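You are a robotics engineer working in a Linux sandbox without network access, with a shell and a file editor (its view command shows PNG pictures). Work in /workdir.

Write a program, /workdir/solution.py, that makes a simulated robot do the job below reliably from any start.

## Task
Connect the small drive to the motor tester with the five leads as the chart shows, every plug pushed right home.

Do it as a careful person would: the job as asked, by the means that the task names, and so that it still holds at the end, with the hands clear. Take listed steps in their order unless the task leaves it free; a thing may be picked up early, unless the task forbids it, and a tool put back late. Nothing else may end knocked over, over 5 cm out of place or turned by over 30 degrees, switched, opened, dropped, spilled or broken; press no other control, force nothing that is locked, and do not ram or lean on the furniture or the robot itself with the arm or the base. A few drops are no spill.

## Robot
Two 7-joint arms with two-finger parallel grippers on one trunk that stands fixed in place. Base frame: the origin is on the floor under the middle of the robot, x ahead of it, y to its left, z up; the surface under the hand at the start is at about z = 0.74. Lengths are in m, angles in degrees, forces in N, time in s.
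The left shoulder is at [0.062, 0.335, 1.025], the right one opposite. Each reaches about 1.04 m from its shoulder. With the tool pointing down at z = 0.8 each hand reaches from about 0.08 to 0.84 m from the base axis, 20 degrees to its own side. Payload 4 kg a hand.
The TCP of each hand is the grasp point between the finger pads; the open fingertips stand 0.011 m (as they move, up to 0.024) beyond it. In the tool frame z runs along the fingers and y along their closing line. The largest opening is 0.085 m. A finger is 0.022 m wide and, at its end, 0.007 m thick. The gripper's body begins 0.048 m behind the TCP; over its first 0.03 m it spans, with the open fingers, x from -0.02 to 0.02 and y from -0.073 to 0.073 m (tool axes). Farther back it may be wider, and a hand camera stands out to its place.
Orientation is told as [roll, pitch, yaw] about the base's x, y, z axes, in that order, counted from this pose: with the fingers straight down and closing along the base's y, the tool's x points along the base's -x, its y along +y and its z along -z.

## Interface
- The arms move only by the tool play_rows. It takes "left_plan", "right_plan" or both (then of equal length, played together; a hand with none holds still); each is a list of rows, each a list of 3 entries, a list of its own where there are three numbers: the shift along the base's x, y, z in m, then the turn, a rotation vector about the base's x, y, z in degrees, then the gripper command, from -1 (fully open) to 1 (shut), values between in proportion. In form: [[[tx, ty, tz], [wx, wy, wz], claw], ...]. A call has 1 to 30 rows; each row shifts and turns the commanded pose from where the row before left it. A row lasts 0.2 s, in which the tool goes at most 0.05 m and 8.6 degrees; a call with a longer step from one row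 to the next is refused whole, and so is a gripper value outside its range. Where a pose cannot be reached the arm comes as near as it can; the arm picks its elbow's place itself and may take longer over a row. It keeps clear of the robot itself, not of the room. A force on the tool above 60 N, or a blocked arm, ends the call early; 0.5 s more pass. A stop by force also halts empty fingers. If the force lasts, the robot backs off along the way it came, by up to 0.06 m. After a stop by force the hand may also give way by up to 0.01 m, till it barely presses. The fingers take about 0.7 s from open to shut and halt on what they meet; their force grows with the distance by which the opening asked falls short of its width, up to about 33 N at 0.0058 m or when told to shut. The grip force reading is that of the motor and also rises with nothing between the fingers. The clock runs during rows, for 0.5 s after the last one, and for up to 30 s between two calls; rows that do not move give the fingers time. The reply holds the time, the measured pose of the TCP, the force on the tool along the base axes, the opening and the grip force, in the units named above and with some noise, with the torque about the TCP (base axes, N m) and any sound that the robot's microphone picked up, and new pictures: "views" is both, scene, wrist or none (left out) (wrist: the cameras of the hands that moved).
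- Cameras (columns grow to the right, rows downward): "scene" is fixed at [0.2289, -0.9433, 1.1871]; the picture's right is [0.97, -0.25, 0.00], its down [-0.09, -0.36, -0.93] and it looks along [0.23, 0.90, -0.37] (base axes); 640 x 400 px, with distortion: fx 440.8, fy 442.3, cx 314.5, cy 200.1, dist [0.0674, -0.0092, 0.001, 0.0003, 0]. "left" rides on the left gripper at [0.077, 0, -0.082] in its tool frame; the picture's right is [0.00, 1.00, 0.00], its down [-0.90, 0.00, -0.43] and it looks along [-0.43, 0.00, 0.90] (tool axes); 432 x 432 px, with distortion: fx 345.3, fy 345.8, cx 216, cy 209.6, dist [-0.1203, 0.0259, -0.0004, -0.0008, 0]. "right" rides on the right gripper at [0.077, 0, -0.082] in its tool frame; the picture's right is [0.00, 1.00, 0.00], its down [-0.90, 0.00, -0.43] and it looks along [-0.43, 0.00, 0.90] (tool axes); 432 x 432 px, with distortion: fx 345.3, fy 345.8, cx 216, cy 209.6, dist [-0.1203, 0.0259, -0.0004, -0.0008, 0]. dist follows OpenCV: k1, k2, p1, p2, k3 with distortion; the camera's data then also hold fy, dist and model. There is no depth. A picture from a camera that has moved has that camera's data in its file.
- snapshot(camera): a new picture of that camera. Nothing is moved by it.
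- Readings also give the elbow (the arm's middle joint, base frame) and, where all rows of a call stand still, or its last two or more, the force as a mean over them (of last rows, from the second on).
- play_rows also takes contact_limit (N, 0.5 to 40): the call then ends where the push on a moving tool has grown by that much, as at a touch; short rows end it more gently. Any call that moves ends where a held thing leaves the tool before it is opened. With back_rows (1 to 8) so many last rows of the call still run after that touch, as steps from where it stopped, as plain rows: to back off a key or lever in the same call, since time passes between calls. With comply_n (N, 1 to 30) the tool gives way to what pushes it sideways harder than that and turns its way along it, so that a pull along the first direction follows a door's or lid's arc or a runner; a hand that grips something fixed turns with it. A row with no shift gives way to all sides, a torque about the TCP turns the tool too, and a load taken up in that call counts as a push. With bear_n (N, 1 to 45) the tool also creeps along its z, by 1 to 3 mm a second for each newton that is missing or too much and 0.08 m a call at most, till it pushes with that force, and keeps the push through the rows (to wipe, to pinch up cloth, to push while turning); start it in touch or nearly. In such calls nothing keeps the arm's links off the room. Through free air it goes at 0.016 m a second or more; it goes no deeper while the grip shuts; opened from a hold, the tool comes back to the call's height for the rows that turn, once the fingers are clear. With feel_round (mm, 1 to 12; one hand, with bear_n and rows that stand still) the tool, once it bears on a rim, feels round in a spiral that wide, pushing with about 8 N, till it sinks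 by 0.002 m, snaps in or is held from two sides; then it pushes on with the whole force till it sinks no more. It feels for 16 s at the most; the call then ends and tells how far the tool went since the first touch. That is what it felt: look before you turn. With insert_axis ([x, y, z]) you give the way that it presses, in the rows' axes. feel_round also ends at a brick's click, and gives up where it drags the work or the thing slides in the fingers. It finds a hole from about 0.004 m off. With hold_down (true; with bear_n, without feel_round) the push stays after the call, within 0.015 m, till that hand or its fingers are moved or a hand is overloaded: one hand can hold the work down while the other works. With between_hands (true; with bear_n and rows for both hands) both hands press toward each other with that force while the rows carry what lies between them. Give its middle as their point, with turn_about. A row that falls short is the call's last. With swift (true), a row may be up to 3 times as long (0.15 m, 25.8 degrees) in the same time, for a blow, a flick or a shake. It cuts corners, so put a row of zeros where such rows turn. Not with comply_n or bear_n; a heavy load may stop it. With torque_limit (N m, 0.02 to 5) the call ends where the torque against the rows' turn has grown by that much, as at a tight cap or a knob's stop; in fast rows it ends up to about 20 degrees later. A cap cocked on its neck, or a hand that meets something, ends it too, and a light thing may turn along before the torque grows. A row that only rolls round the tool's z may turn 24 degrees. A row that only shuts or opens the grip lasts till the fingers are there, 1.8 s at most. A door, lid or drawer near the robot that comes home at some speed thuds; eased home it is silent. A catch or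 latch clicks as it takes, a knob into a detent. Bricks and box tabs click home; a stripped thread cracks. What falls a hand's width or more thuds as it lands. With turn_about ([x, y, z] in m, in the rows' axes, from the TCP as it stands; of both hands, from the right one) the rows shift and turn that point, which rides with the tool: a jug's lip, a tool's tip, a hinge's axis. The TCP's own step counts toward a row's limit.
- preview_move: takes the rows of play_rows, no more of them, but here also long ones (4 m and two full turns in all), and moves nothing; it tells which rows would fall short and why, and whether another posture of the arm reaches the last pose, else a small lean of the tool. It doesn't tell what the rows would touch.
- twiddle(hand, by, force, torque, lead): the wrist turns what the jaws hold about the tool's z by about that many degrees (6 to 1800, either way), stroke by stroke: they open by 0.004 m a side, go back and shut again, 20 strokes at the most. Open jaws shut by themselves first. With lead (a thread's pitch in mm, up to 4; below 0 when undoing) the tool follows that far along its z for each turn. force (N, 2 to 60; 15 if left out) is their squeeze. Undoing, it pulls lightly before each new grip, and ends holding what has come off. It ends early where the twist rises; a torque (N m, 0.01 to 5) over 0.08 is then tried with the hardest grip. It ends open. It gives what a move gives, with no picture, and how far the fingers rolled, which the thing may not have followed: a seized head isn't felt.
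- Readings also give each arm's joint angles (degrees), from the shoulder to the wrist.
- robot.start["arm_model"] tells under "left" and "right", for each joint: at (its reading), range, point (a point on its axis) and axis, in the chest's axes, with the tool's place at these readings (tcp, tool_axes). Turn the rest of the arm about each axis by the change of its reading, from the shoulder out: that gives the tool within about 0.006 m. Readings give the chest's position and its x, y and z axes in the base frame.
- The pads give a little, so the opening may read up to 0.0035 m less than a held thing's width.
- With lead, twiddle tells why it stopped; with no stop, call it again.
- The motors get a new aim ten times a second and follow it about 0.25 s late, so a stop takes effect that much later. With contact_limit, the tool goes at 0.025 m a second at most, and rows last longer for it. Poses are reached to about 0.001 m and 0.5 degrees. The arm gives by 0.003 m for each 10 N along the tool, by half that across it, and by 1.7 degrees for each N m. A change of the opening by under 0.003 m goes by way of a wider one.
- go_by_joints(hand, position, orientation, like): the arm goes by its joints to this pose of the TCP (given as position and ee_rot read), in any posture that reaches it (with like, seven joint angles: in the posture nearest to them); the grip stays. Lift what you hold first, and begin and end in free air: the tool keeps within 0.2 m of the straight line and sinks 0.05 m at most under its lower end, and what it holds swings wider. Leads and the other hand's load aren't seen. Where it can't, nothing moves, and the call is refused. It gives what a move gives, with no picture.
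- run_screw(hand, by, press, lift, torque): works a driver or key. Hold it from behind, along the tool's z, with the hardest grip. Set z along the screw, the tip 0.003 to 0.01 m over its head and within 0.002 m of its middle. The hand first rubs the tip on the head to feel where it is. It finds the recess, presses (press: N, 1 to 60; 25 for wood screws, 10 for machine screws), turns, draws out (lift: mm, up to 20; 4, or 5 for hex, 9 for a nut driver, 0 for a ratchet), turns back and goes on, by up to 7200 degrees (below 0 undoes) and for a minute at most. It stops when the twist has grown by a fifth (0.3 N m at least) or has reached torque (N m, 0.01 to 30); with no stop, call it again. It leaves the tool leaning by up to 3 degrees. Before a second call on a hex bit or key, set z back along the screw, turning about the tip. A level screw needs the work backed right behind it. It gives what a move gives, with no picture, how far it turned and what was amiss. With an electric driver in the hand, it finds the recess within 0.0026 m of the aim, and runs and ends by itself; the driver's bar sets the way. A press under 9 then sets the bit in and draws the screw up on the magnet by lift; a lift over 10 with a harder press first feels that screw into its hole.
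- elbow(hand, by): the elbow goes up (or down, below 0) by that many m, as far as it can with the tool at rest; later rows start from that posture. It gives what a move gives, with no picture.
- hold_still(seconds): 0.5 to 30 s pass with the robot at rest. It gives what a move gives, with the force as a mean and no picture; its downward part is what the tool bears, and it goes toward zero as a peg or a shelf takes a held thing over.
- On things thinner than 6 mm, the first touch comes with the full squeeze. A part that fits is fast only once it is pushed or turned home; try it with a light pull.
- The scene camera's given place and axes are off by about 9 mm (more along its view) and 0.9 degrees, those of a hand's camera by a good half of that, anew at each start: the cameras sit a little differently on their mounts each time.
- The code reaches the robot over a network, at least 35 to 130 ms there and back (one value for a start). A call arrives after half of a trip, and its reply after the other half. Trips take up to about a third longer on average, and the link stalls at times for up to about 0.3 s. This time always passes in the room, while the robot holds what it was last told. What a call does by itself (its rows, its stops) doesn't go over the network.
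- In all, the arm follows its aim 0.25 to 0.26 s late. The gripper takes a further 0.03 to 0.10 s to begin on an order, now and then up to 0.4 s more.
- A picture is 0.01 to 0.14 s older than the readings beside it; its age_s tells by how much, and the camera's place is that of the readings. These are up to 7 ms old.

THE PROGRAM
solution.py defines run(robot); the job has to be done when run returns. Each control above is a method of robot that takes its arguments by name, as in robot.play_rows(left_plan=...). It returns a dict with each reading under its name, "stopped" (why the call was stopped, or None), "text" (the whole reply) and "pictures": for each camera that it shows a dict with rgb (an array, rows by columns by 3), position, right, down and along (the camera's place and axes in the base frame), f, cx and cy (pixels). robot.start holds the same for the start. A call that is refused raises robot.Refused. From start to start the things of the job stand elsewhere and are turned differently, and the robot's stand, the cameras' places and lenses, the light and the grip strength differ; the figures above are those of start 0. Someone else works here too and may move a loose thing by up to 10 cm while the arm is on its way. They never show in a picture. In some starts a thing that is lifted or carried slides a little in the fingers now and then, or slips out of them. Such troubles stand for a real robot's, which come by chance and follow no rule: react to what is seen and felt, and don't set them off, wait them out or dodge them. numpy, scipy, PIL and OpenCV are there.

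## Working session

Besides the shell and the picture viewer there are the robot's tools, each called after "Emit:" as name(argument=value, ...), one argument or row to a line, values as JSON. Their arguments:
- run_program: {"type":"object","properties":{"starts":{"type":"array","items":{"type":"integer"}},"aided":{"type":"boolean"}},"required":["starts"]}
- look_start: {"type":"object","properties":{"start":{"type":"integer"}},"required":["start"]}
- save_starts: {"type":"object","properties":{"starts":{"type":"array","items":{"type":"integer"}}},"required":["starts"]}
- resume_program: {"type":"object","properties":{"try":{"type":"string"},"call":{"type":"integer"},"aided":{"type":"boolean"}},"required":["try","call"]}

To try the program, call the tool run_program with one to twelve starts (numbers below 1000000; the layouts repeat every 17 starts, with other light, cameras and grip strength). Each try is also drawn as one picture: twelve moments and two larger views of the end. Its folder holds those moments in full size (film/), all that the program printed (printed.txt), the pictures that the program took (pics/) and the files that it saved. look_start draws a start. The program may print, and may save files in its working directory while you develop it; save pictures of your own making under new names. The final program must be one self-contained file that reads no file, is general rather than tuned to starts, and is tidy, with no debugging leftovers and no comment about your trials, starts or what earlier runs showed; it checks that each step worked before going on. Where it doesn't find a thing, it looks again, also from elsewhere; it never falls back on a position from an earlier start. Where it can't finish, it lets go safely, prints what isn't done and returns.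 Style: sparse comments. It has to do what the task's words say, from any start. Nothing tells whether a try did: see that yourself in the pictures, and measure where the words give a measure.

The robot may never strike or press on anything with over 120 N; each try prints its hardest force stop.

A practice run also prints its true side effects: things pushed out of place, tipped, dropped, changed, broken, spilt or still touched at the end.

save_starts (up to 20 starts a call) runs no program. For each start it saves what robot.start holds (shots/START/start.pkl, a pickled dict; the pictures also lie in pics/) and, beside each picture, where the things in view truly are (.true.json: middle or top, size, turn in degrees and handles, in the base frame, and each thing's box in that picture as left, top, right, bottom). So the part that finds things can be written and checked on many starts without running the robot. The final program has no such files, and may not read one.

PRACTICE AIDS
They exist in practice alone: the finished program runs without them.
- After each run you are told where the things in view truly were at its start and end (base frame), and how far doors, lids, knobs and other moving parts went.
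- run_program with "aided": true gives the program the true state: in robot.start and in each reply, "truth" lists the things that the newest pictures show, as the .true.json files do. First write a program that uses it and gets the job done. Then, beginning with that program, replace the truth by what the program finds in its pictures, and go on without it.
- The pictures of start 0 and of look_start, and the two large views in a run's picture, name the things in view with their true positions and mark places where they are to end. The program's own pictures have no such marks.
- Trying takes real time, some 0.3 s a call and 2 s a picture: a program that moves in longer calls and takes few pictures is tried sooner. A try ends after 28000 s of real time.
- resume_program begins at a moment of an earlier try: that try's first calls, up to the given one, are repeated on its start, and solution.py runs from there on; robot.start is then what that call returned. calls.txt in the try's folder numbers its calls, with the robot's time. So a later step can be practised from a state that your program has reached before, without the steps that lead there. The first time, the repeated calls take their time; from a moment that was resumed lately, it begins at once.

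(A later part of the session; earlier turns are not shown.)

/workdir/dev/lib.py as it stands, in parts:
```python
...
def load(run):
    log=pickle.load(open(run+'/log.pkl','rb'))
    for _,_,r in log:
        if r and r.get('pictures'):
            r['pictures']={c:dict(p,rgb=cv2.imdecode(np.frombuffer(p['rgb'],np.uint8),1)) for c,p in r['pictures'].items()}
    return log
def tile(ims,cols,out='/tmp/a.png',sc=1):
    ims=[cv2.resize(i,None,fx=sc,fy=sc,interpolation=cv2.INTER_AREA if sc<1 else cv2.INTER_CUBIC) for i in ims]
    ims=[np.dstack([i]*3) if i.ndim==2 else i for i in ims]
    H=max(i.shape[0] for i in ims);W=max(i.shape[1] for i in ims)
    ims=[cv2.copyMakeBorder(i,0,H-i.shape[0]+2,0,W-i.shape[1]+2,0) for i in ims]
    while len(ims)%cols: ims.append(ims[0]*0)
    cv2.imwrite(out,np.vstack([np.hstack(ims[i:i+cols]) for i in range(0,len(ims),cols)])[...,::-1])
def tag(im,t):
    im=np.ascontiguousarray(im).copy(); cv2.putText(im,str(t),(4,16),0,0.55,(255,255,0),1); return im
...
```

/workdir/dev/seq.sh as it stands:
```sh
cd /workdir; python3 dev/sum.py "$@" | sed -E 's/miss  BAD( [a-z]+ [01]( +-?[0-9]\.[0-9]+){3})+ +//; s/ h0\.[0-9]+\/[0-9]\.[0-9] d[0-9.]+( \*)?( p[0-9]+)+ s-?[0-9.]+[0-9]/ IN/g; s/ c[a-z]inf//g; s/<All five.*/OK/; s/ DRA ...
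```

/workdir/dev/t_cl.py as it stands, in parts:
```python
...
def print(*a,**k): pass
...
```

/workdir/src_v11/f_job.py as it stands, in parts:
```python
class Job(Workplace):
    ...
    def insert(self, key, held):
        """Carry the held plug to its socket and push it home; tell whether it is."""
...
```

Emit:
run_program(
  starts=[8007,8008,8009,8010,8011,8012,8013,8014,8015,8016,8019,8021],
  aided=true,
)

```text
start 8007: the program ran to its end; ended at 774 s after 311 calls; force stops 0; side effects: none; picture: runs/050_start8007/film.png
truly, at the start (base frame, m): blue lead middle [0.313, 0.021, 0.743]; blue plug middle [0.313, 0.303, 0.747], turned 0.0 degrees; blue plug middle [0.314, -0.261, 0.747], turned -180.0 degrees; white lead middle [0.408, -0.173, 0.743]; white plug middle [0.368, 0.104, 0.747], turned 9.0 degrees; white plug middle [0.456, -0.448, 0.747], turned -169.0 degrees; red lead middle [0.46, -0.193, 0.743]; red plug middle [0.42, 0.087, 0.747], turned 6.0 degrees; red plug middle [0.501, -0.472, 0.747], turned -173.0 degrees; green lead middle [0.427, -0.073, 0.743]; green plug middle [0.394, 0.206, 0.747], turned 4.0 degrees; green plug middle [0.495, -0.346, 0.748], turned -159.0 degrees; yellow lead middle [0.482, 0.014, 0.744]; yellow plug middle [0.511, 0.294, 0.747], turned -5.0 degrees; yellow plug middle [0.416, -0.258, 0.752], turned 156.0 degrees; wiring chart middle [0.843, -0.1, 0.963], turned -90.0 degrees
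truly, at the end (base frame, m): blue lead middle [0.407, -0.07, 0.771]; blue plug middle [0.546, 0.05, 0.796], turned -90.0 degrees; blue plug middle [0.546, -0.205, 0.796], turned -89.0 degrees; white lead middle [0.436, -0.152, 0.764]; white plug middle [0.544, -0.04, 0.796], turned -90.0 degrees; white plug middle [0.543, -0.339, 0.795], turned -90.0 degrees; red lead middle [0.441, -0.066, 0.77]; red plug middle [0.546, 0.14, 0.796], turned -90.0 degrees; red plug middle [0.546, -0.25, 0.796], turned -90.0 degrees; green lead middle [0.405, -0.096, 0.765]; green plug middle [0.546, 0.005, 0.796], turned -90.0 degrees; green plug middle [0.546, -0.16, 0.796], turned 90.0 degrees; yellow lead middle [0.441, -0.102, 0.773]; yellow plug middle [0.546, 0.095, 0.796], turned -90.0 degrees; yellow plug middle [0.546, -0.295, 0.796], turned -90.0 degrees
All five leads are connected as the chart shows, and every plug is home.

start 8008: the program ran to its end; ended at 904 s after 348 calls; force stops 0; side effects: none; picture: runs/050_start8008/film.png
truly, at the start (base frame, m): blue lead middle [0.322, -0.088, 0.743]; blue plug middle [0.31, 0.193, 0.747], turned 1.0 degrees; blue plug middle [0.338, -0.37, 0.747], turned -177.0 degrees; white lead middle [0.291, 0.027, 0.743]; white plug middle [0.303, 0.306, 0.747], turned -3.0 degrees; white plug middle [0.279, -0.252, 0.747], turned 178.0 degrees; red lead middle [0.468, 0.104, 0.743]; red plug middle [0.424, 0.382, 0.747], turned 4.0 degrees; red plug middle [0.516, -0.174, 0.747], turned -171.0 degrees; green lead middle [0.444, 0.007, 0.744]; green plug middle [0.505, 0.277, 0.747], turned -28.0 degrees; green plug middle [0.435, -0.275, 0.747], turned 179.0 degrees; yellow lead middle [0.523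, -0.069, 0.743]; yellow plug middle [0.517, 0.213, 0.747], turned 1.0 degrees; yellow plug middle [0.529, -0.35, 0.747], turned -179.0 degrees
truly, at the end (base frame, m): blue lead middle [0.407, 0.021, 0.767]; blue plug middle [0.546, 0.15, 0.796], turned -90.0 degrees; blue plug middle [0.546, -0.105, 0.796], turned -90.0 degrees; white lead middle [0.416, -0.09, 0.768]; white plug middle [0.543, 0.06, 0.796], turned -90.0 degrees; white plug middle [0.543, -0.24, 0.795], turned -90.0 degrees; red lead middle [0.441, 0.047, 0.767]; red plug middle [0.546, 0.24, 0.796], turned -90.0 degrees; red plug middle [0.546, -0.15, 0.796], turned -90.0 degrees; green lead middle [0.407, 0.039, 0.765]; green plug middle [0.546, 0.105, 0.796], turned -90.0 degrees; green plug middle [0.546, -0.06, 0.796], turned -90.0 degrees; yellow lead middle [0.441, 0.002, 0.765]; yellow plug middle [0.546, 0.195, 0.796], turned -90.0 degrees; yellow plug middle [0.546, -0.195, 0.796], turned -90.0 degrees
All five leads are connected as the chart shows, and every plug is home.

start 8009: the program ran to its end; ended at 853 s after 325 calls; force stops 0; side effects: none; picture: runs/050_start8009/film.png
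truly, at the start (base frame, m): blue lead middle [0.35, -0.024, 0.743]; blue plug middle [0.365, 0.258, 0.747], turned -3.0 degrees; blue plug middle [0.335, -0.305, 0.747], turned 177.0 degrees; white lead middle [0.457, -0.234, 0.743]; white plug middle [0.439, 0.045, 0.747], turned 5.0 degrees; white plug middle [0.486, -0.512, 0.747], turned -174.0 degrees; red lead middle [0.408, -0.032, 0.743]; red plug middle [0.404, 0.248, 0.747], turned 7.0 degrees; red plug middle [0.434, -0.306, 0.747], turned -159.0 degrees; green lead middle [0.585, -0.009, 0.743]; green plug middle [0.605, 0.272, 0.747], turned -4.0 degrees; green plug middle [0.564, -0.29, 0.747], turned 176.0 degrees; yellow lead middle [0.509, -0.136, 0.744]; yellow plug middle [0.566, 0.14, 0.747], turned -12.0 degrees; yellow plug middle [0.449, -0.412, 0.748], turned 166.0 degrees
truly, at the end (base frame, m): blue lead middle [0.459, -0.076, 0.765]; blue plug middle [0.596, 0.05, 0.796], turned -90.0 degrees; blue plug middle [0.596, -0.205, 0.796], turned -90.0 degrees; white lead middle [0.482, -0.157, 0.77]; white plug middle [0.593, -0.04, 0.796], turned -90.0 degrees; white plug middle [0.593, -0.34, 0.796], turned -90.0 degrees; red lead middle [0.494, -0.062, 0.77]; red plug middle [0.596, 0.14, 0.796], turned 90.0 degrees; red plug middle [0.596, -0.25, 0.796], turned 90.0 degrees; green lead middle [0.484, -0.072, 0.775]; green plug middle [0.596, 0.005, 0.796], turned -90.0 degrees; green plug middle [0.596, -0.16, 0.796], turned -90.0 degrees; yellow lead middle [0.493, -0.102, 0.766]; yellow plug middle [0.596, 0.095, 0.796], turned -90.0 degrees; yellow plug middle [0.596, -0.295, 0.796], turned -90.0 degrees
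All five leads are connected as the chart shows, and every plug is home.

start 8010: the program ran to its end; ended at 891 s after 372 calls; force stops 0; side effects: none; picture: runs/050_start8010/film.png
truly, at the start (base frame, m): blue lead middle [0.424, -0.189, 0.743]; blue plug middle [0.387, 0.091, 0.747], turned 8.0 degrees; blue plug middle [0.461, -0.469, 0.747], turned -172.0 degrees; white lead middle [0.434, -0.01, 0.744]; white plug middle [0.433, 0.27, 0.747], turned 1.0 degrees; white plug middle [0.415, -0.288, 0.748], turned 168.0 degrees; red lead middle [0.586, -0.214, 0.743]; red plug middle [0.637, 0.063, 0.747], turned -2.0 degrees; red plug middle [0.529, -0.489, 0.747], turned 170.0 degrees; green lead middle [0.573, 0.006, 0.744]; green plug middle [0.538, 0.284, 0.747], turned 8.0 degrees; green plug middle [0.643, -0.263, 0.747], turned -167.0 degrees; yellow lead middle [0.568, -0.005, 0.744]; yellow plug middle [0.597, 0.274, 0.747], turned -6.0 degrees; yellow plug middle [0.585, -0.283, 0.748], turned -170.0 degrees
truly, at the end (base frame, m): blue lead middle [0.518, -0.105, 0.768]; blue plug middle [0.646, 0.05, 0.796], turned -90.0 degrees; blue plug middle [0.646, -0.205, 0.796], turned -90.0 degrees; white lead middle [0.517, -0.175, 0.769]; white plug middle [0.643, -0.04, 0.796], turned -90.0 degrees; white plug middle [0.643, -0.34, 0.795], turned -90.0 degrees; red lead middle [0.54, -0.057, 0.774]; red plug middle [0.646, 0.14, 0.796], turned -90.0 degrees; red plug middle [0.646, -0.25, 0.796], turned -90.0 degrees; green lead middle [0.507, -0.07, 0.765]; green plug middle [0.646, 0.005, 0.796], turned -90.0 degrees; green plug middle [0.646, -0.16, 0.796], turned 91.0 degrees; yellow lead middle [0.541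, -0.093, 0.772]; yellow plug middle [0.646, 0.095, 0.796], turned -90.0 degrees; yellow plug middle [0.646, -0.295, 0.796], turned -90.0 degrees
All five leads are connected as the chart shows, and every plug is home.

start 8011: the program ran to its end; ended at 943 s after 355 calls; force stops 0; side effects: none; picture: runs/050_start8011/film.png
truly, at the start (base frame, m): blue lead middle [0.24, 0.005, 0.743]; blue plug middle [0.245, -0.277, 0.747], turned -179.0 degrees; white lead middle [0.31, 0.163, 0.743]; white plug middle [0.3, 0.442, 0.747], turned 2.0 degrees; white plug middle [0.32, -0.117, 0.747], turned -178.0 degrees; red lead middle [0.44, -0.052, 0.743]; red plug middle [0.465, 0.229, 0.747], turned -5.0 degrees; red plug middle [0.419, -0.332, 0.747], turned 176.0 degrees; green lead middle [0.449, -0.043, 0.744]; green plug middle [0.403, 0.235, 0.747], turned 7.0 degrees; green plug middle [0.49, -0.322, 0.747], turned -175.0 degrees; yellow lead middle [0.38, 0.089, 0.743]; yellow plug middle [0.389, 0.371, 0.747], turned -2.0 degrees; yellow plug middle [0.371, -0.192, 0.747], turned 178.0 degrees; wiring chart middle [0.793, 0.05, 0.963], turned -90.0 degrees
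truly, at the end (base frame, m): blue lead middle [0.359, 0.077, 0.767]; blue plug middle [0.496, 0.2, 0.796], turned -90.0 degrees; blue plug middle [0.496, -0.055, 0.796], turned -90.0 degrees; white lead middle [0.366, -0.034, 0.769]; white plug middle [0.493, 0.11, 0.796], turned -90.0 degrees; white plug middle [0.493, -0.19, 0.796], turned -90.0 degrees; red lead middle [0.393, 0.088, 0.767]; red plug middle [0.496, 0.29, 0.796], turned -90.0 degrees; red plug middle [0.496, -0.1, 0.796], turned -90.0 degrees; green lead middle [0.391, 0.017, 0.766]; green plug middle [0.496, 0.155, 0.796], turned 90.0 degrees; green plug middle [0.496, -0.01, 0.796], turned -89.0 degrees; yellow lead middle [0.397, 0.063, 0.773]; yellow plug middle [0.496, 0.245, 0.796], turned -90.0 degrees; yellow plug middle [0.496, -0.145, 0.796], turned -90.0 degrees
All five leads are connected as the chart shows, and every plug is home.

start 8012: the program ran to its end; ended at 853 s after 333 calls; force stops 0; side effects: none; picture: runs/050_start8012/film.png
truly, at the start (base frame, m): blue lead middle [0.337, -0.039, 0.743]; blue plug middle [0.343, 0.243, 0.747], turned -1.0 degrees; blue plug middle [0.332, -0.321, 0.747], turned 179.0 degrees; white lead middle [0.403, -0.04, 0.743]; white plug middle [0.403, 0.239, 0.747], turned 0.0 degrees; white plug middle [0.404, -0.32, 0.747], turned -180.0 degrees; red lead middle [0.535, -0.196, 0.743]; red plug middle [0.573, 0.082, 0.747], turned -1.0 degrees; red plug middle [0.487, -0.473, 0.747], turned 174.0 degrees; green lead middle [0.522, -0.092, 0.746]; green plug middle [0.484, 0.184, 0.747], turned -7.0 degrees; green plug middle [0.588, -0.363, 0.747], turned -173.0 degrees; yellow lead middle [0.486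, 0.013, 0.745]; yellow plug middle [0.498, 0.293, 0.747], turned -178.0 degrees; yellow plug middle [0.521, -0.254, 0.753], turned 30.0 degrees
truly, at the end (base frame, m): blue lead middle [0.457, -0.079, 0.774]; blue plug middle [0.596, 0.05, 0.796], turned -90.0 degrees; blue plug middle [0.596, -0.205, 0.796], turned -89.0 degrees; white lead middle [0.465, -0.187, 0.771]; white plug middle [0.593, -0.04, 0.796], turned -90.0 degrees; white plug middle [0.594, -0.34, 0.796], turned -90.0 degrees; red lead middle [0.493, -0.058, 0.764]; red plug middle [0.596, 0.14, 0.796], turned -90.0 degrees; red plug middle [0.596, -0.25, 0.796], turned -90.0 degrees; green lead middle [0.451, -0.077, 0.771]; green plug middle [0.596, 0.005, 0.796], turned -91.0 degrees; green plug middle [0.596, -0.16, 0.796], turned 90.0 degrees; yellow lead middle [0.492, -0.1, 0.772]; yellow plug middle [0.596, 0.095, 0.796], turned 90.0 degrees; yellow plug middle [0.596, -0.295, 0.796], turned 90.0 degrees
All five leads are connected as the chart shows, and every plug is home.

start 8013: the program ran to its end; ended at 1014 s after 381 calls; force stops 0; side effects: none; picture: runs/050_start8013/film.png
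truly, at the start (base frame, m): blue lead middle [0.334, 0.004, 0.743]; blue plug middle [0.322, 0.286, 0.747], turned 2.0 degrees; blue plug middle [0.346, -0.278, 0.747], turned -178.0 degrees; white lead middle [0.542, -0.092, 0.744]; white plug middle [0.585, 0.181, 0.747], turned 3.0 degrees; white plug middle [0.469, -0.36, 0.747], turned 169.0 degrees; red lead middle [0.514, 0.133, 0.746]; red plug middle [0.508, 0.412, 0.747], turned -5.0 degrees; red plug middle [0.574, -0.142, 0.748], turned -170.0 degrees; green lead middle [0.517, 0.081, 0.743]; green plug middle [0.584, 0.352, 0.747], turned -8.0 degrees; green plug middle [0.483, -0.191, 0.747], turned -170.0 degrees; yellow lead middle [0.52, 0.071, 0.747]; yellow plug middle [0.484, 0.35, 0.747], turned 5.0 degrees; yellow plug middle [0.554, -0.205, 0.748], turned 176.0 degrees
truly, at the end (base frame, m): blue lead middle [0.459, 0.079, 0.77]; blue plug middle [0.596, 0.2, 0.796], turned -90.0 degrees; blue plug middle [0.596, -0.055, 0.796], turned -90.0 degrees; white lead middle [0.493, 0.007, 0.771]; white plug middle [0.593, 0.111, 0.796], turned -90.0 degrees; white plug middle [0.593, -0.189, 0.796], turned -91.0 degrees; red lead middle [0.49, 0.1, 0.771]; red plug middle [0.596, 0.29, 0.796], turned -90.0 degrees; red plug middle [0.596, -0.1, 0.796], turned -91.0 degrees; green lead middle [0.477, 0.074, 0.768]; green plug middle [0.596, 0.155, 0.796], turned -90.0 degrees; green plug middle [0.596, -0.01, 0.796], turned -89.0 degrees; yellow lead middle [0.492, 0.051, 0.77]; yellow plug middle [0.596, 0.245, 0.796], turned 92.0 degrees; yellow plug middle [0.596, -0.145, 0.796], turned -89.0 degrees
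All five leads are connected as the chart shows, and every plug is home.

start 8014: the program ran to its end; ended at 897 s after 336 calls; force stops 0; side effects: none; picture: runs/050_start8014/film.png
truly, at the start (base frame, m): blue lead middle [0.401, -0.092, 0.743]; blue plug middle [0.404, 0.19, 0.747], turned 0.0 degrees; blue plug middle [0.399, -0.374, 0.747], turned 180.0 degrees; white lead middle [0.381, 0.002, 0.743]; white plug middle [0.375, 0.281, 0.747], turned 1.0 degrees; white plug middle [0.386, -0.278, 0.747], turned -179.0 degrees; red lead middle [0.584, 0.013, 0.743]; red plug middle [0.557, 0.293, 0.747], turned 6.0 degrees; red plug middle [0.611, -0.268, 0.747], turned -174.0 degrees; green lead middle [0.623, -0.161, 0.743]; green plug middle [0.622, 0.122, 0.747], turned 0.0 degrees; green plug middle [0.625, -0.443, 0.747], turned -180.0 degrees; yellow lead middle [0.64, -0.069, 0.743]; yellow plug middle [0.63, 0.212, 0.747], turned 2.0 degrees; yellow plug middle [0.65, -0.351, 0.747], turned -178.0 degrees
truly, at the end (base frame, m): blue lead middle [0.508, -0.072, 0.771]; blue plug middle [0.646, 0.05, 0.796], turned -90.0 degrees; blue plug middle [0.646, -0.205, 0.796], turned -90.0 degrees; white lead middle [0.513, -0.189, 0.775]; white plug middle [0.643, -0.04, 0.796], turned -90.0 degrees; white plug middle [0.643, -0.34, 0.797], turned -91.0 degrees; red lead middle [0.54, -0.062, 0.778]; red plug middle [0.646, 0.14, 0.796], turned -90.0 degrees; red plug middle [0.646, -0.25, 0.796], turned -90.0 degrees; green lead middle [0.508, -0.109, 0.767]; green plug middle [0.646, 0.005, 0.796], turned 90.0 degrees; green plug middle [0.646, -0.16, 0.796], turned -90.0 degrees; yellow lead middle [0.54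, -0.096, 0.768]; yellow plug middle [0.646, 0.095, 0.796], turned -90.0 degrees; yellow plug middle [0.646, -0.295, 0.796], turned -90.0 degrees
All five leads are connected as the chart shows, and every plug is home.

start 8015: the program ran to its end; ended at 940 s after 366 calls; force stops 0; side effects: none; picture: runs/050_start8015/film.png
truly, at the start (base frame, m): blue lead middle [0.403, 0.049, 0.743]; blue plug middle [0.403, 0.331, 0.747], turned 0.0 degrees; blue plug middle [0.403, -0.233, 0.747], turned 180.0 degrees; white lead middle [0.445, -0.077, 0.743]; white plug middle [0.443, 0.203, 0.747], turned 0.0 degrees; white plug middle [0.447, -0.356, 0.747], turned -180.0 degrees; red lead middle [0.498, 0.036, 0.743]; red plug middle [0.51, 0.317, 0.747], turned -2.0 degrees; red plug middle [0.488, -0.246, 0.747], turned 178.0 degrees; green lead middle [0.621, 0.053, 0.744]; green plug middle [0.629, 0.332, 0.747], turned -13.0 degrees; green plug middle [0.625, -0.228, 0.747], turned 177.0 degrees; yellow lead middle [0.632, 0.127, 0.745]; yellow plug middle [0.702, 0.399, 0.747], turned -24.0 degrees; yellow plug middle [0.58, -0.148, 0.748], turned 164.0 degrees
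truly, at the end (base frame, m): blue lead middle [0.509, 0.026, 0.767]; blue plug middle [0.646, 0.15, 0.796], turned -90.0 degrees; blue plug middle [0.646, -0.105, 0.796], turned -90.0 degrees; white lead middle [0.518, -0.08, 0.766]; white plug middle [0.643, 0.06, 0.796], turned -90.0 degrees; white plug middle [0.643, -0.24, 0.795], turned -90.0 degrees; red lead middle [0.539, 0.051, 0.766]; red plug middle [0.646, 0.24, 0.796], turned -90.0 degrees; red plug middle [0.646, -0.15, 0.796], turned -89.0 degrees; green lead middle [0.526, 0.043, 0.766]; green plug middle [0.646, 0.105, 0.796], turned -90.0 degrees; green plug middle [0.646, -0.06, 0.796], turned -90.0 degrees; yellow lead middle [0.543, 0.01, 0.767]; yellow plug middle [0.646, 0.195, 0.796], turned -90.0 degrees; yellow plug middle [0.646, -0.195, 0.796], turned 90.0 degrees
All five leads are connected as the chart shows, and every plug is home.

start 8016: the program ran to its end; ended at 859 s after 321 calls; force stops 0; side effects: none; picture: runs/050_start8016/film.png
truly, at the start (base frame, m): blue lead middle [0.351, -0.096, 0.743]; blue plug middle [0.353, 0.186, 0.747], turned 0.0 degrees; blue plug middle [0.35, -0.378, 0.747], turned 180.0 degrees; white lead middle [0.407, -0.143, 0.743]; white plug middle [0.402, 0.137, 0.747], turned 1.0 degrees; white plug middle [0.412, -0.422, 0.747], turned -179.0 degrees; red lead middle [0.452, -0.037, 0.743]; red plug middle [0.482, 0.244, 0.747], turned -6.0 degrees; red plug middle [0.424, -0.317, 0.747], turned 174.0 degrees; green lead middle [0.49, -0.186, 0.743]; green plug middle [0.49, 0.096, 0.747], turned 0.0 degrees; green plug middle [0.489, -0.468, 0.747], turned 180.0 degrees; yellow lead middle [0.593, -0.113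, 0.743]; yellow plug middle [0.587, 0.169, 0.747], turned 1.0 degrees; yellow plug middle [0.598, -0.395, 0.747], turned -179.0 degrees
truly, at the end (base frame, m): blue lead middle [0.458, -0.123, 0.77]; blue plug middle [0.596, 0.0, 0.796], turned -90.0 degrees; blue plug middle [0.596, -0.255, 0.796], turned -90.0 degrees; white lead middle [0.464, -0.241, 0.772]; white plug middle [0.593, -0.09, 0.796], turned -90.0 degrees; white plug middle [0.593, -0.39, 0.796], turned -90.0 degrees; red lead middle [0.491, -0.105, 0.768]; red plug middle [0.596, 0.09, 0.796], turned -90.0 degrees; red plug middle [0.596, -0.3, 0.796], turned -90.0 degrees; green lead middle [0.453, -0.142, 0.765]; green plug middle [0.596, -0.045, 0.796], turned -90.0 degrees; green plug middle [0.596, -0.21, 0.796], turned -90.0 degrees; yellow lead middle [0.492, -0.151, 0.765]; yellow plug middle [0.596, 0.045, 0.796], turned -90.0 degrees; yellow plug middle [0.596, -0.345, 0.796], turned -90.0 degrees
All five leads are connected as the chart shows, and every plug is home.

start 8019: the program ran to its end; ended at 1207 s after 496 calls; force stops 0; side effects: none; picture: runs/050_start8019/film.png
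truly, at the start (base frame, m): blue lead middle [0.321, -0.05, 0.743]; blue plug middle [0.324, 0.232, 0.747], turned -1.0 degrees; blue plug middle [0.318, -0.332, 0.747], turned 179.0 degrees; white lead middle [0.344, -0.131, 0.743]; white plug middle [0.352, 0.148, 0.747], turned -2.0 degrees; white plug middle [0.336, -0.41, 0.747], turned 178.0 degrees; red lead middle [0.392, 0.051, 0.743]; red plug middle [0.392, 0.333, 0.747], turned 0.0 degrees; red plug middle [0.393, -0.231, 0.747], turned -180.0 degrees; green lead middle [0.487, -0.063, 0.743]; green plug middle [0.443, 0.214, 0.747], turned 10.0 degrees; green plug middle [0.546, -0.337, 0.747], turned -173.0 degrees; yellow lead middle [0.536, 0.054, 0.744]; yellow plug middle [0.59, 0.331, 0.747], turned -12.0 degrees; yellow plug middle [0.462, -0.217, 0.748], turned 160.0 degrees; wiring chart middle [0.843, -0.05, 0.963], turned -90.0 degrees
truly, at the end (base frame, m): blue lead middle [0.409, -0.024, 0.77]; blue plug middle [0.546, 0.1, 0.796], turned -90.0 degrees; blue plug middle [0.546, -0.155, 0.796], turned -90.0 degrees; white lead middle [0.416, -0.138, 0.767]; white plug middle [0.543, 0.01, 0.796], turned -90.0 degrees; white plug middle [0.544, -0.29, 0.796], turned -90.0 degrees; red lead middle [0.441, 0.004, 0.771]; red plug middle [0.546, 0.19, 0.796], turned -90.0 degrees; red plug middle [0.546, -0.2, 0.796], turned -91.0 degrees; green lead middle [0.463, 0.038, 0.77]; green plug middle [0.546, 0.055, 0.796], turned -90.0 degrees; green plug middle [0.546, -0.11, 0.796], turned -90.0 degrees; yellow lead middle [0.441, -0.039, 0.764]; yellow plug middle [0.546, 0.145, 0.796], turned -90.0 degrees; yellow plug middle [0.546, -0.245, 0.796], turned -90.0 degrees
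All five leads are connected as the chart shows, and every plug is home.

start 8021: the program ran to its end; ended at 827 s after 330 calls; force stops 0; side effects: none; picture: runs/050_start8021/film.png
truly, at the start (base frame, m): blue lead middle [0.284, 0.023, 0.743]; blue plug middle [0.27, 0.304, 0.747], turned 3.0 degrees; blue plug middle [0.298, -0.259, 0.747], turned -177.0 degrees; white lead middle [0.424, -0.055, 0.744]; white plug middle [0.469, 0.22, 0.748], turned -15.0 degrees; white plug middle [0.387, -0.332, 0.747], turned 172.0 degrees; red lead middle [0.39, 0.108, 0.743]; red plug middle [0.392, 0.39, 0.747], turned 0.0 degrees; red plug middle [0.388, -0.174, 0.747], turned 180.0 degrees; green lead middle [0.545, -0.117, 0.743]; green plug middle [0.547, 0.165, 0.747], turned -1.0 degrees; green plug middle [0.542, -0.399, 0.747], turned 179.0 degrees; yellow lead middle [0.458, 0.02, 0.743]; yellow plug middle [0.451, 0.301, 0.747], turned -6.0 degrees; yellow plug middle [0.466, -0.261, 0.747], turned -179.0 degrees; wiring chart middle [0.843, 0.0, 0.963], turned -90.0 degrees
truly, at the end (base frame, m): blue lead middle [0.409, 0.024, 0.77]; blue plug middle [0.546, 0.15, 0.796], turned -90.0 degrees; blue plug middle [0.546, -0.105, 0.796], turned -90.0 degrees; white lead middle [0.429, -0.074, 0.764]; white plug middle [0.543, 0.06, 0.796], turned -90.0 degrees; white plug middle [0.544, -0.24, 0.796], turned -90.0 degrees; red lead middle [0.437, 0.044, 0.779]; red plug middle [0.546, 0.24, 0.796], turned -90.0 degrees; red plug middle [0.546, -0.15, 0.796], turned -90.0 degrees; green lead middle [0.457, -0.03, 0.765]; green plug middle [0.546, 0.105, 0.796], turned -89.0 degrees; green plug middle [0.546, -0.06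, 0.796], turned -90.0 degrees; yellow lead middle [0.442, -0.01, 0.765]; yellow plug middle [0.546, 0.195, 0.796], turned -89.0 degrees; yellow plug middle [0.546, -0.195, 0.796], turned -90.0 degrees
All five leads are connected as the chart shows, and every plug is home.
```

```bash
cd /workdir && cp dev/final_v11.py solution.py && sh dev/seq.sh runs/050* | sed -E 's/^(== [^|]*\|).*<begin>/\1/' | cut -c1-1500; grep -c scrambled runs/050*/moves.txt | tr '\n' ' '
```

```text
== runs/050_start8007 | | 5 green0 IN | 6 green1 w0.32/0.00 IN | 7 red1 IN | 8 yellow0 IN | 9 yellow1 w0.03/0.00 IN | 10 red0 IN | 11 white0 <both True> IN IN | 12 blue0 IN | 13 blue1 IN.......... OK | 
== runs/050_start8008 | | 5 green0~0.7 | 6 red1~1.4 | 7 yellow0~1.7 | 8 green0 IN | 9 green1 h0.74/1.0 d2.8 * d18.7 p3 p9 s-0.7 | 10 yellow0 h0.75/4.2 d1.4 d13.6 * p3 p7 p12 s-1.8 | 11 red0 h0.68/2.5 d2.6 d13.8 * p4 p5 p9 s-2.0 | 12 red1 IN | 13 yellow1 IN | 14 blue1 h0.81/1.1 d1.1 d13.6 * p4 p8 s-1.5 | 15 blue0 w0.05/0.00 h0.72/3.8 d1.5 d14.4 * p4 p8 s-1.5 | 16 white1 IN | 17 white0 IN.......... OK | 
== runs/050_start8009 | | 5 yellow0~0.9 | 6 green1~1.1 | 7 green0~0.5 | 8 green0 IN | 9 green1 IN | 10 yellow1 IN | 11 yellow0 w0.15/0.00 IN | 12 red1 w0.01/0.00 IN | 13 red0 w0.16/0.00 IN | 14 white0 <both True> IN h0.66/0.6 d1.0 d9.0 * p4 p8 s-1.5 | 15 blue1 IN | 16 blue0 IN.......... OK | 
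== runs/050_start8010 | | 8 miss blue 1 green1~2.8 | 12 miss blue 1 red0~1.8 | 16 miss blue 1 blue0 IN | 17 green0 IN | 18 green1 IN | 19 blue1 w0.18/0.00 IN | 20 yellow0 IN | 21 yellow1 w0.20/0.00 IN | 22 red0 REACH REACH IN | 23 red1 IN | 24 white0 IN | 25 white1 IN......... cw0.7 OK | 
== runs/050_start8011 | | 5 blue0~1.0 | 6 blue1~1.0 | 7 red0~2.9 | 8 green1 IN | 9 green0 w0.17/0.00 h0.70/3.2 d2.2 d11.5 p4 p9 s5.2 * p5 p9 s-1.1 | 10 red0 h0.70/10.4 d6.7 * p6 p11 s-1.4 | 11 red1 IN | 12 yellow0 IN | 13 yellow1~7.4 | 14 yellow1 w0.16/0.11 <ahead 0.025> <pick failed -0.0251 -0.0078 0.0209 0.7791> | 15 blue1 IN | 16 blue0 h0.71/2.9 d2.4 d14.5 * p4 p9 s-0.4 | 17 yellow1 w0.27/0.00 IN | 18 white0 <both True> h0.80/5.8 d0.2 d8.2 * p6 p10 s0.7 IN.......... OK | 
== runs/050_start8012 | | 5 green1~1.7 | 6 red0~2.6 | 7 green0 IN | 8 green1 IN | 9 red1 IN | 10 red0 w0.23/0.00 IN | 11 yellow0 IN | 12 yellow1 IN | 13 white0 <both True> IN IN | 14 blue0 IN | 15 blue1 h0.71/2.7 d1.5 * d16.5 p3 p8 s-0.3.......... OK | 
== runs/050_start8013 | | 5 yellow1~2.0 | 6 red1~4.6 | 7 green0~1.0 | 8 white0~2.6 | 9 white0~2.8 | 10 white0~2.0 | 11 white1 IN | 12 white0~0.9 | 13 white0 IN | 14 red1 IN | 15 yellow1 IN | 16 yellow0 w0.22/0.00 h0.74/15.6 | 17 yellow0 w0.01/0.00 IN | 18 red0 IN | 19 green0 IN | 20 green1 IN | 21 blue1 IN | 22 blue0 IN.......... OK | 
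== runs/050_start8014 | | 5 red1~0.8 | 6 green0~2.5 | 7 yellow0~1.0 | 8 yellow1~3.5 | 9 yellow0~1.7 | 10 green1 IN | 11 green0 w0.16/0.00 IN | 12 red0 IN | 13 red1 IN | 14 yellow0 IN | 15 yellow1 IN | 16 white0 w0.12/0.00 <both True> IN h0.72/7.9 d2.3 d8.6 * p7 s0.3 | 17 blue1 IN | 18 blue0 IN.......... OK | 
== runs/050_start8015 | | 5 yellow1~0.8 | 6 green1~1.2 | 7 green0~1.3 | 8 yellow0~2.7 | 9 yellow0~2.9 | 10 yellow0~2.1 | 11 yellow0 REACH IN | 12 yellow1 w0.13/0.00 IN | 13 green1 IN | 14 green0 w0.22/0.00 IN | 15 red0 IN | 16 red1 IN | 17 white0 <both True> IN IN | 18 blue0 IN | 19 blue1 IN.......... OK | 
== runs/050_start8016 | | 5 yellow0~0.7 | 6 yellow1~1.2 | 7 yellow0~0.7 | 8 green1 IN | 9 green0 IN | 10 yellow0 IN | 11 yellow1 IN | 12 red1 w0.08/0.00 IN | 13 red0 IN | 14 white1 <both True> IN IN | 15 blue0 IN | 16 blue1 IN.......... OK | 
== runs/050_start8019 | | 7 yellow1~2.0 | 9 green1~1.5 | 11 yellow0~1.0 | 13 green1 w0.20/0.00 IN | 15 yellow1 h0.73/6.4 d1.0 d13.9 * p5 p8 s-0.9 | 18 yellow0~6.3 | 22 yellow0 | 26 yellow0 | 30 green0 IN | 32 yellow0~3.5 | 33 yellow0~0.7 | 34 yellow0 IN | 35 red0 IN | 36 red1 IN | 37 white0 <lift failed 0.0> | 38 blue1~1.8 | 39 blue0~1.2 | 40 blue1~0.8 | 41 blue1 IN | 42 blue0 IN | 43 white0 <both True> h0.78/3.9 d2.0 d9.1 * p4 p9 s-0.1 h0.69/0.4 d1.5 * d11.4 p6 p9 s0.1. | 
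== runs/050_start8021 | | 5 blue0~0.7 | 6 green0~2.1 | 7 green1 IN | 8 green0 w0.27/0.00 IN | 9 white0 <both True> IN IN | 10 yellow1 IN | 11 yellow0 IN | 12 red0 IN | 13 red1 IN | 14 blue1 IN | 15 blue0 IN.......... OK | 
runs/050_start8007/moves.txt:4 runs/050_start8008/moves.txt:4 runs/050_start8009/moves.txt:3 runs/050_start8010/moves.txt:4 runs/050_start8011/moves.txt:3 runs/050_start8012/moves.txt:4 runs/050_start8013/moves.txt:3 runs/050_start8014/moves.txt:2 runs/050_start8015/moves.txt:4 runs/050_start8016/moves.txt:3 runs/050_start8019/moves.txt:3 runs/050_start8021/moves.txt:4 
```

```bash
cd /workdir && grep -n '>>>' runs/050_start8019/moves.txt | sed -n '/begin/,$p' | grep -E 'SURVEY|next|drag|inspect' | cut -c1-170 | sed -n 1,60p; python3 - <<'EOF'
import cv2,numpy as np
ims=[cv2.resize(cv2.imread(f'/workdir/runs/050_start8019/map{n:02d}.png'),None,fx=0.55,fy=0.55,interpolation=cv2.INTER_AREA) for n in (6,10,12,14,16,19,27,31,33)]
for im,n in zip(ims,(6,10,12,14,16,19,27,31,33)): cv2.putText(im,str(n),(5,20),0,0.7,(255,255,255),1)
ims.append(0*ims[0])
cv2.imwrite('/tmp/a.png',np.vstack([np.hstack(ims[i:i+2]) for i in range(0,10,2)]))
EOF
```

```text
110:>>> SURVEY 6 edge 0.314 missing [('yellow', 0)]  
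115:>>> SURVEY 7 edge 0.314 missing [] BAD [(('yellow', 0), array([0.5551, 0.166 , 0.7471]))]
116:>>> next ('yellow', 1) [ 0.5041 -0.294   0.7471] -90
117:>>> drag ('yellow', 1) [ 0.5041 -0.294   0.7471] cost 1.961391469750755 [ 0.5046 -0.1608  0.7691] 0 -0.12294463539223417 [-0.0966  0.0259  0.    ]
127:>>> SURVEY 8 edge 0.314 missing [('yellow', 0)]  
132:>>> SURVEY 9 edge 0.314 missing [] BAD [(('yellow', 0), array([0.5521, 0.168 , 0.7471]))]
133:>>> next ('green', 1) [ 0.5201 -0.232   0.7471] -80
134:>>> drag ('green', 1) [ 0.5201 -0.232   0.7471] cost 1.5268940376135562 [ 0.5125 -0.1887  0.7691] 0 -0.12294463539223417 [-0.0495  0.0495  0.    ]
144:>>> SURVEY 10 edge 0.314 missing [('yellow', 0)]  
149:>>> SURVEY 11 edge 0.314 missing [] BAD [(('yellow', 0), array([0.4781, 0.025 , 0.7471]))]
150:>>> next ('yellow', 0) [0.4781 0.025  0.7471] -120
151:>>> drag ('yellow', 0) [0.4781 0.025  0.7471] cost 1.023799341887988 [0.509  0.0689 0.7691] 0 -0.12294463539223417 [-0.0386  0.0104  0.    ]
161:>>> SURVEY 12 edge 0.314 missing [('yellow', 0)]  
166:>>> SURVEY 13 edge 0.314 missing [] BAD [(('yellow', 0), array([0.4571, 0.033 , 0.7471]))]
168:>>> next ('green', 1) [ 0.4551 -0.186   0.7471] -98
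171:>>> inspect [1.5  1.49] [1.   1.   0.58 0.58] [err [ 0.8  1.  -0.4] dyaw -0.2 pitch 0.3 tilt 90]
201:>>> SURVEY 14 edge 0.314 missing [('yellow', 0)]  
206:>>> SURVEY 15 edge 0.314 missing [] BAD [(('yellow', 0), array([0.4571, 0.043 , 0.7471]))]
208:>>> next ('yellow', 1) [ 0.4511 -0.265   0.7471] -84
211:>>> inspect [1.5 1.5] [1.   1.   0.91 0.91] [err [1.5 0.5 0.3] dyaw -0.5 pitch 0.6 tilt 90]
242:>>> SURVEY 16 edge 0.314 missing [('yellow', 0)]  
247:>>> SURVEY 17 edge 0.314 missing [('yellow', 0)]  
252:>>> SURVEY 18 edge 0.314 missing []  
253:>>> next ('yellow', 0) [ 0.5441 -0.249   0.7471] -10
254:>>> drag ('yellow', 0) [ 0.5441 -0.249   0.7471] cost 6.26605435013771 [ 0.4887 -0.2414  0.7673] -10 -0.12294463539223417 [-0.0919  0.0919  0.    ]
266:>>> SURVEY 19 edge 0.314 missing [('yellow', 0)]  
272:>>> SURVEY 20 edge 0.314 missing [('yellow', 0)]  
277:>>> SURVEY 21 edge 0.314 missing [('yellow', 0)]  
283:>>> SURVEY 22 edge 0.314 missing [] BAD [(('yellow', 0), array([0.5451, 0.167 , 0.7471]))]
284:>>> next ('yellow', 0) [0.5451 0.167  0.7471] -106
289:>>> SURVEY 23 edge 0.314 missing [('yellow', 0)]  
294:>>> SURVEY 24 edge 0.314 missing [('yellow', 0)]  
299:>>> SURVEY 25 edge 0.314 missing [('yellow', 0)]  
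305:>>> SURVEY 26 edge 0.314 missing [] BAD [(('yellow', 0), array([0.5431, 0.163 , 0.7471]))]
306:>>> next ('yellow', 0) [0.5431 0.163  0.7471] -106
311:>>> SURVEY 27 edge 0.314 missing [('yellow', 0)]  
316:>>> SURVEY 28 edge 0.314 missing [('yellow', 0)]  
321:>>> SURVEY 29 edge 0.314 missing [('yellow', 0)]  
327:>>> SURVEY 30 edge 0.314 missing [] BAD [(('yellow', 0), array([0.5441, 0.164 , 0.7471]))]
329:>>> next ('green', 0) [0.4181 0.331  0.7471] 120
332:>>> inspect [1.42 1.45] [1.   1.   0.58 0.58] [err [0.5 1.3 1.6] dyaw -0.3 pitch 0.5 tilt 90]
362:>>> SURVEY 31 edge 0.314 missing [('yellow', 0)]  
367:>>> SURVEY 32 edge 0.314 missing [] BAD [(('yellow', 0), array([0.5121, 0.043 , 0.7471]))]
368:>>> next ('yellow', 0) [0.5121 0.043  0.7471] -110
369:>>> drag ('yellow', 0) [0.5121 0.043  0.7471] cost 3.4568710407726906 [0.5402 0.1624 0.7688] -8 -0.12294463539223417 [-0.1256 -0.0336  0.    ]
379:>>> SURVEY 33 edge 0.314 missing []  
380:>>> next ('yellow', 0) [0.4811 0.22   0.7471] 54
381:>>> drag ('yellow', 0) [0.4811 0.22   0.7471] cost 0.6907388790006911 [0.4505 0.1756 0.7691] 0 -0.12294463539223417 [-0.0283  0.0283  0.    ]
390:>>> SURVEY 34 edge 0.314 missing []  
392:>>> next ('yellow', 0) [0.4331 0.255  0.7471] 82
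395:>>> inspect [1.5  1.49] [1.   1.   0.89 0.9 ] [err [0.2 0.4 1.1] dyaw -0.0 pitch 0.9 tilt 90]
423:>>> SURVEY 35 edge 0.314 missing []  
425:>>> next ('red', 0) [0.3871 0.329  0.7471] 90
428:>>> inspect [1.49 1.49] [1.   1.   0.86 0.86] [err [-0.3  0.9  1.5] dyaw -0.6 pitch 0.4 tilt 90]
456:>>> SURVEY 36 edge 0.314 missing []  
458:>>> next ('red', 1) [ 0.3961 -0.228   0.7471] -86
461:>>> inspect [1.5 1.5] [1.   1.   0.84 0.85] [err [1.4 0.8 0.5] dyaw -0.1 pitch 0.8 tilt 90]
489:>>> SURVEY 37 edge 0.314 missing []  
491:>>> next ('white', 0) [0.3581 0.219  0.7471] 80
494:>>> inspect [1.5 1.5] [0.94 0.94 0.85 0.84] [err [-0.6  0.7  0.6] dyaw -0.5 pitch 2.6 tilt 90]
```

View /tmp/a.png

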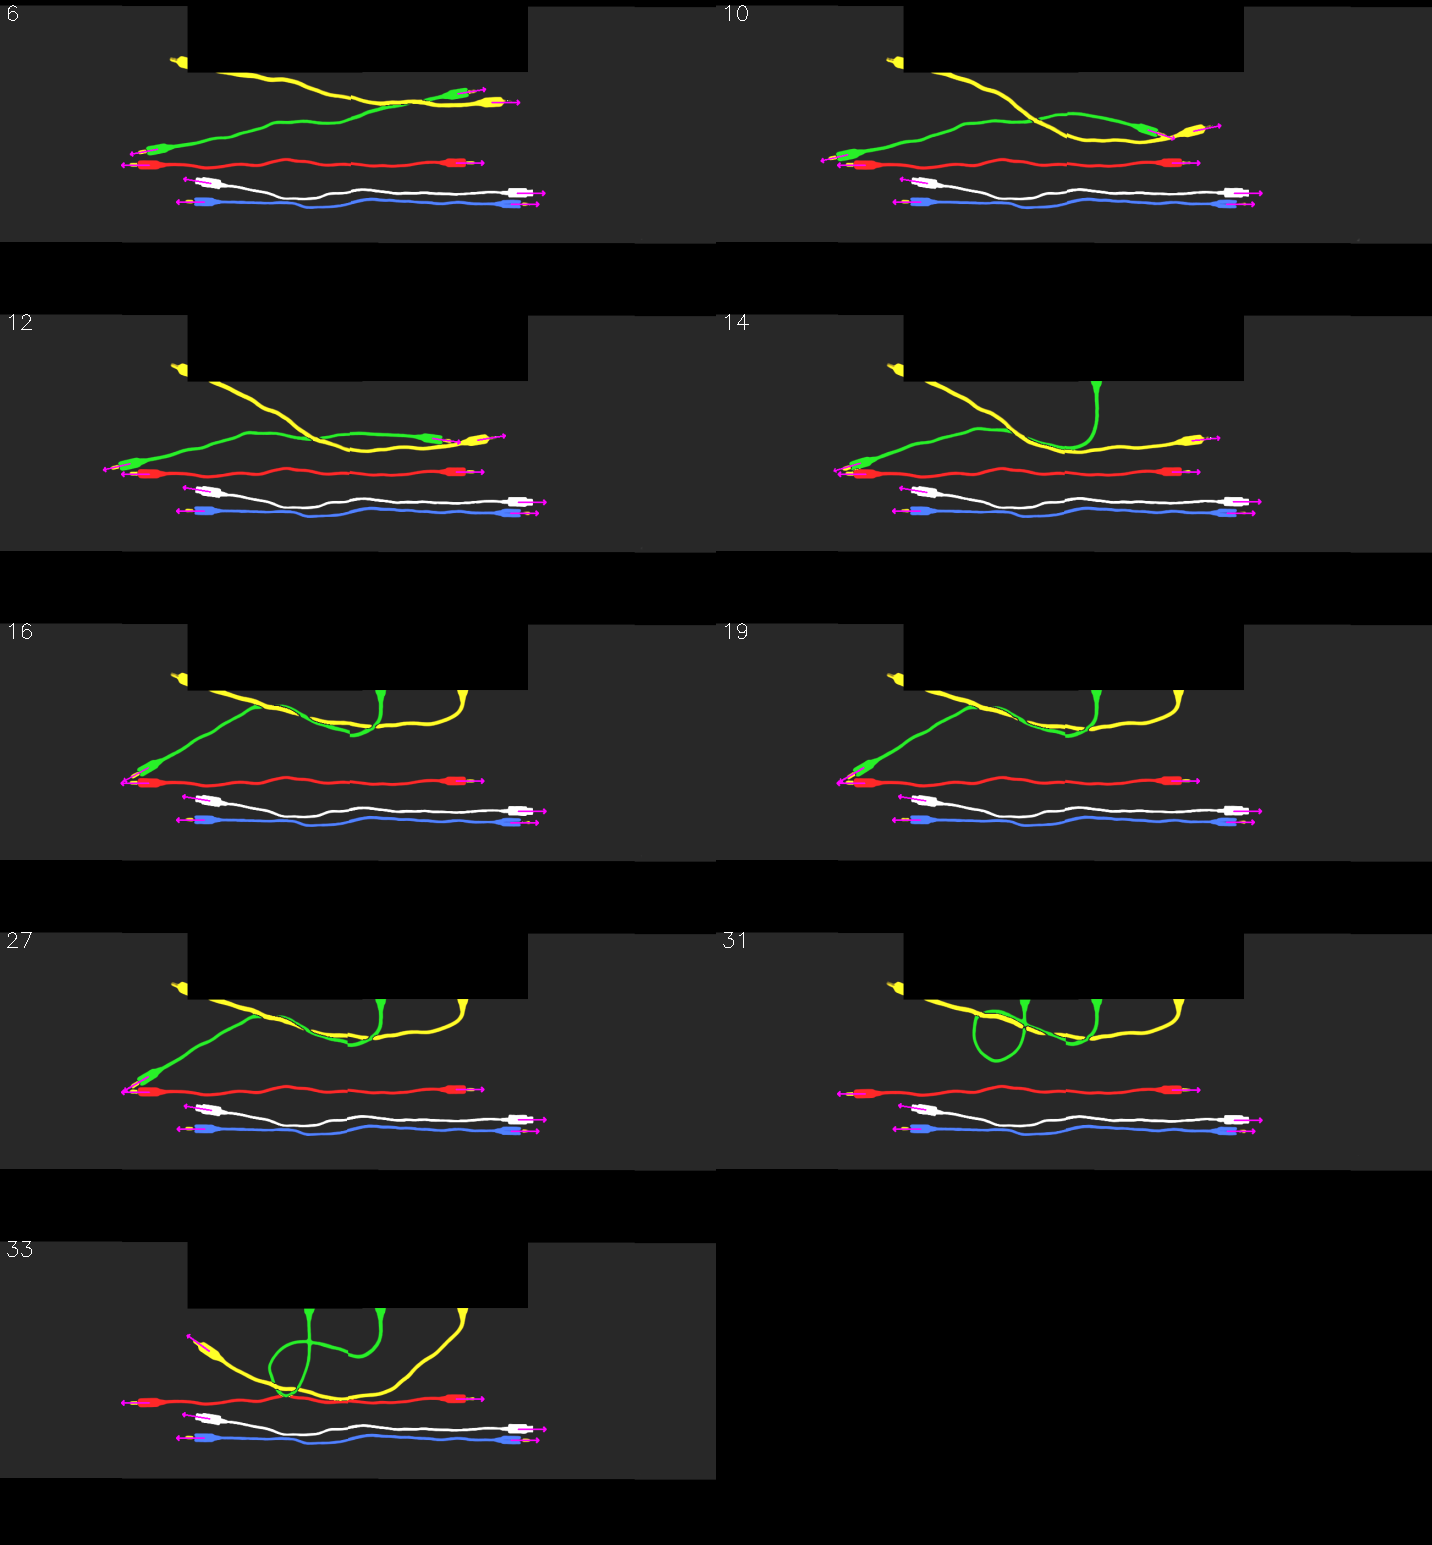

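```bash
cd /workdir && sed -n '100,116p;240,254p' runs/050_start8019/moves.txt | cut -c1-150; python3 - <<'EOF'
import sys; sys.path.insert(0,'/workdir/dev')
from lib import *
log=load('/workdir/runs/050_start8019')
ims=[]
for i,(_,_,r) in enumerate(log):
    if r and r.get('pictures') and 'left' in r['pictures'] and i<215:
        T=[t['centre'] for t in r.get('truth') or [] if t['name']=='yellow plug' and t['centre'][1]>0]
        print(i,T,end='; ')
EOF
```

```text
>>> pick failed -0.0005804503366956103 -0.007411760170267755 0.0215 0.779
82 play_rows 208.7 (1)  r [0.32, -0.3263, 0.779] [-0.1, 0.0, -90.7] [0.7, -0.5, 0.2] 0.0268 [-5, 28, -8, 140, 18, 12, 71] 
83 play_rows 209.6 (1)  r [0.3203, -0.3266, 0.8036] [0.0, 0.0, -90.7] [0.8, 0.1, -0.4] 0.0268 [-9, 24, -12, 139, 16, 18, 72] 
84 play_rows 211.0 (1)  r [0.3204, -0.3264, 0.8035] [0.0, 0.0, -90.7] [-0.4, 0.0, 0.4] 0.0604 [-9, 24, -12, 139, 16, 18, 72] 
85 play_rows 221.0 (8) {'contact_limit': 4} r [0.3187, -0.3278, 1.039] [0.0, 0.0, -90.7] [0.1, 0.0, 0.2] 0.0604 [-20, -5, -18, 113, -2, 72, 92] 
>>> begin
86 play_rows 223.0 (3)  l [0.3709, 0.1903, 1.1474] [0.0, 3.0, 2.9] [-0.8, 0.8, 0.2] 0.0848 [2, 7, -25, 81, 1, 95, 151] 
87 play_rows 226.3 (3)  r [0.3715, -0.2888, 1.1519] [-0.1, 2.9, -2.8] [-0.1, -0.1, 0.4] 0.0848 [-11, 3, -19, 84, 0, 96, 169] 
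88 snapshot None (2)  ['taken']
89 snapshot None (1)  ['taken']
>>> SURVEY 6 edge 0.314 missing [('yellow', 0)]  
90 play_rows 233.1 (5)  l [0.4697, 0.2895, 1.0928] [0.0, 3.0, 2.9] [-1.0, -0.1, -0.2] 0.0848 [-8, 17, -19, 79, 5, 88, 167] 
91 play_rows 235.0 (3)  r [0.4707, -0.3888, 1.0889] [-0.1, 2.9, -2.9] [0.4, 0.0, 0.5] 0.0848 [-31, 19, -34, 78, 11, 88, 175] 
92 snapshot None (1)  ['taken']
93 snapshot None (1)  ['taken']
>>> SURVEY 7 edge 0.314 missing [] BAD [(('yellow', 0), array([0.5551, 0.166 , 0.7471]))]
>>> next ('yellow', 1) [ 0.5041 -0.294   0.7471] -90
183 snapshot None (1)  ['taken']
184 snapshot None (1)  ['taken']
>>> SURVEY 16 edge 0.314 missing [('yellow', 0)]  
185 play_rows 471.1 (3)  l [0.4701, 0.291, 1.0917] [0.0, 3.0, 3.0] [-0.1, 0.1, 0.8] 0.0851 [-8, 17, -19, 79, 5, 88, 167] 
186 play_rows 473.0 (1)  r [0.4721, -0.3903, 1.0912] [-0.2, 3.3, -3.0] [0.4, -0.3, -0.6] 0.0848 [-33, 20, -37, 77, 12, 89, 174] 
187 snapshot None (1)  ['taken']
188 snapshot None (1)  ['taken']
>>> SURVEY 17 edge 0.314 missing [('yellow', 0)]  
189 play_rows 476.5 (2)  l [0.4502, 0.1094, 1.0693] [0.0, 3.0, 3.0] [0.3, -0.7, 0.6] 0.0851 [13, 23, -24, 76, 7, 86, 141] 
190 play_rows 478.5 (2)  r [0.4477, -0.2107, 1.0688] [0.0, 2.8, -3.0] [-0.5, -0.3, 1.0] 0.0848 [-13, 20, -41, 84, 12, 84, 148] 
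191 snapshot None (1)  ['taken']
192 snapshot None (1)  ['taken']
>>> SURVEY 18 edge 0.314 missing []  
>>> next ('yellow', 0) [ 0.5441 -0.249   0.7471] -10
>>> drag ('yellow', 0) [ 0.5441 -0.249   0.7471] cost 6.26605435013771 [ 0.4887 -0.2414  0.7673] -10 -0.12294463539223417 [-0.0919  0.0919  0.    ]
0 [[0.59, 0.331, 0.747]]; 3 [[0.59, 0.331, 0.747]]; 6 [[0.59, 0.331, 0.747]]; 7 [[0.59, 0.331, 0.747]]; 8 [[0.59, 0.331, 0.747]]; 9 [[0.59, 0.331, 0.747]]; 10 [[0.59, 0.331, 0.747]]; 11 [[0.59, 0.331, 0.747]]; 21 [[0.59, 0.331, 0.747]]; 23 [[0.59, 0.331, 0.747]]; 24 [[0.59, 0.331, 0.747]]; 37 [[0.59, 0.331, 0.747]]; 39 [[0.59, 0.331, 0.747]]; 40 [[0.59, 0.331, 0.747]]; 53 [[0.59, 0.331, 0.747]]; 70 [[0.573, 0.26, 0.751]]; 74 [[0.573, 0.26, 0.751]]; 88 [[0.573, 0.26, 0.751]]; 92 [[0.573, 0.26, 0.751]]; 101 [[0.572, 0.26, 0.751]]; 105 [[0.572, 0.26, 0.751]]; 114 [[0.572, 0.26, 0.751]]; 118 [[0.572, 0.26, 0.751]]; 127 [[0.574, 0.259, 0.752]]; 131 [[0.574, 0.259, 0.752]]; 155 [[0.574, 0.259, 0.752]]; 159 [[0.574, 0.259, 0.752]]; 183 [[0.573, 0.259, 0.752]]; 187 [[0.573, 0.259, 0.752]]; 191 [[0.573, 0.259, 0.752]]; 202 [[0.573, 0.259, 0.752]]; 207 [[0.573, 0.259, 0.752]]; 211 [[0.573, 0.259, 0.752]]; 
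```

```bash
cd /workdir && python3 - <<'EOF'
import sys; sys.path.insert(0,'/workdir/dev')
from lib import *
log=load('/workdir/runs/050_start8019')
ims=[tag(log[i][2]['pictures'][c]['rgb'][::-1,::-1],i) for i,c in ((88,'left'),(92,'left'),(191,'left'),(192,'right'))]
tile(ims,2,sc=1.8)
EOF
```

```text
(no output)
```

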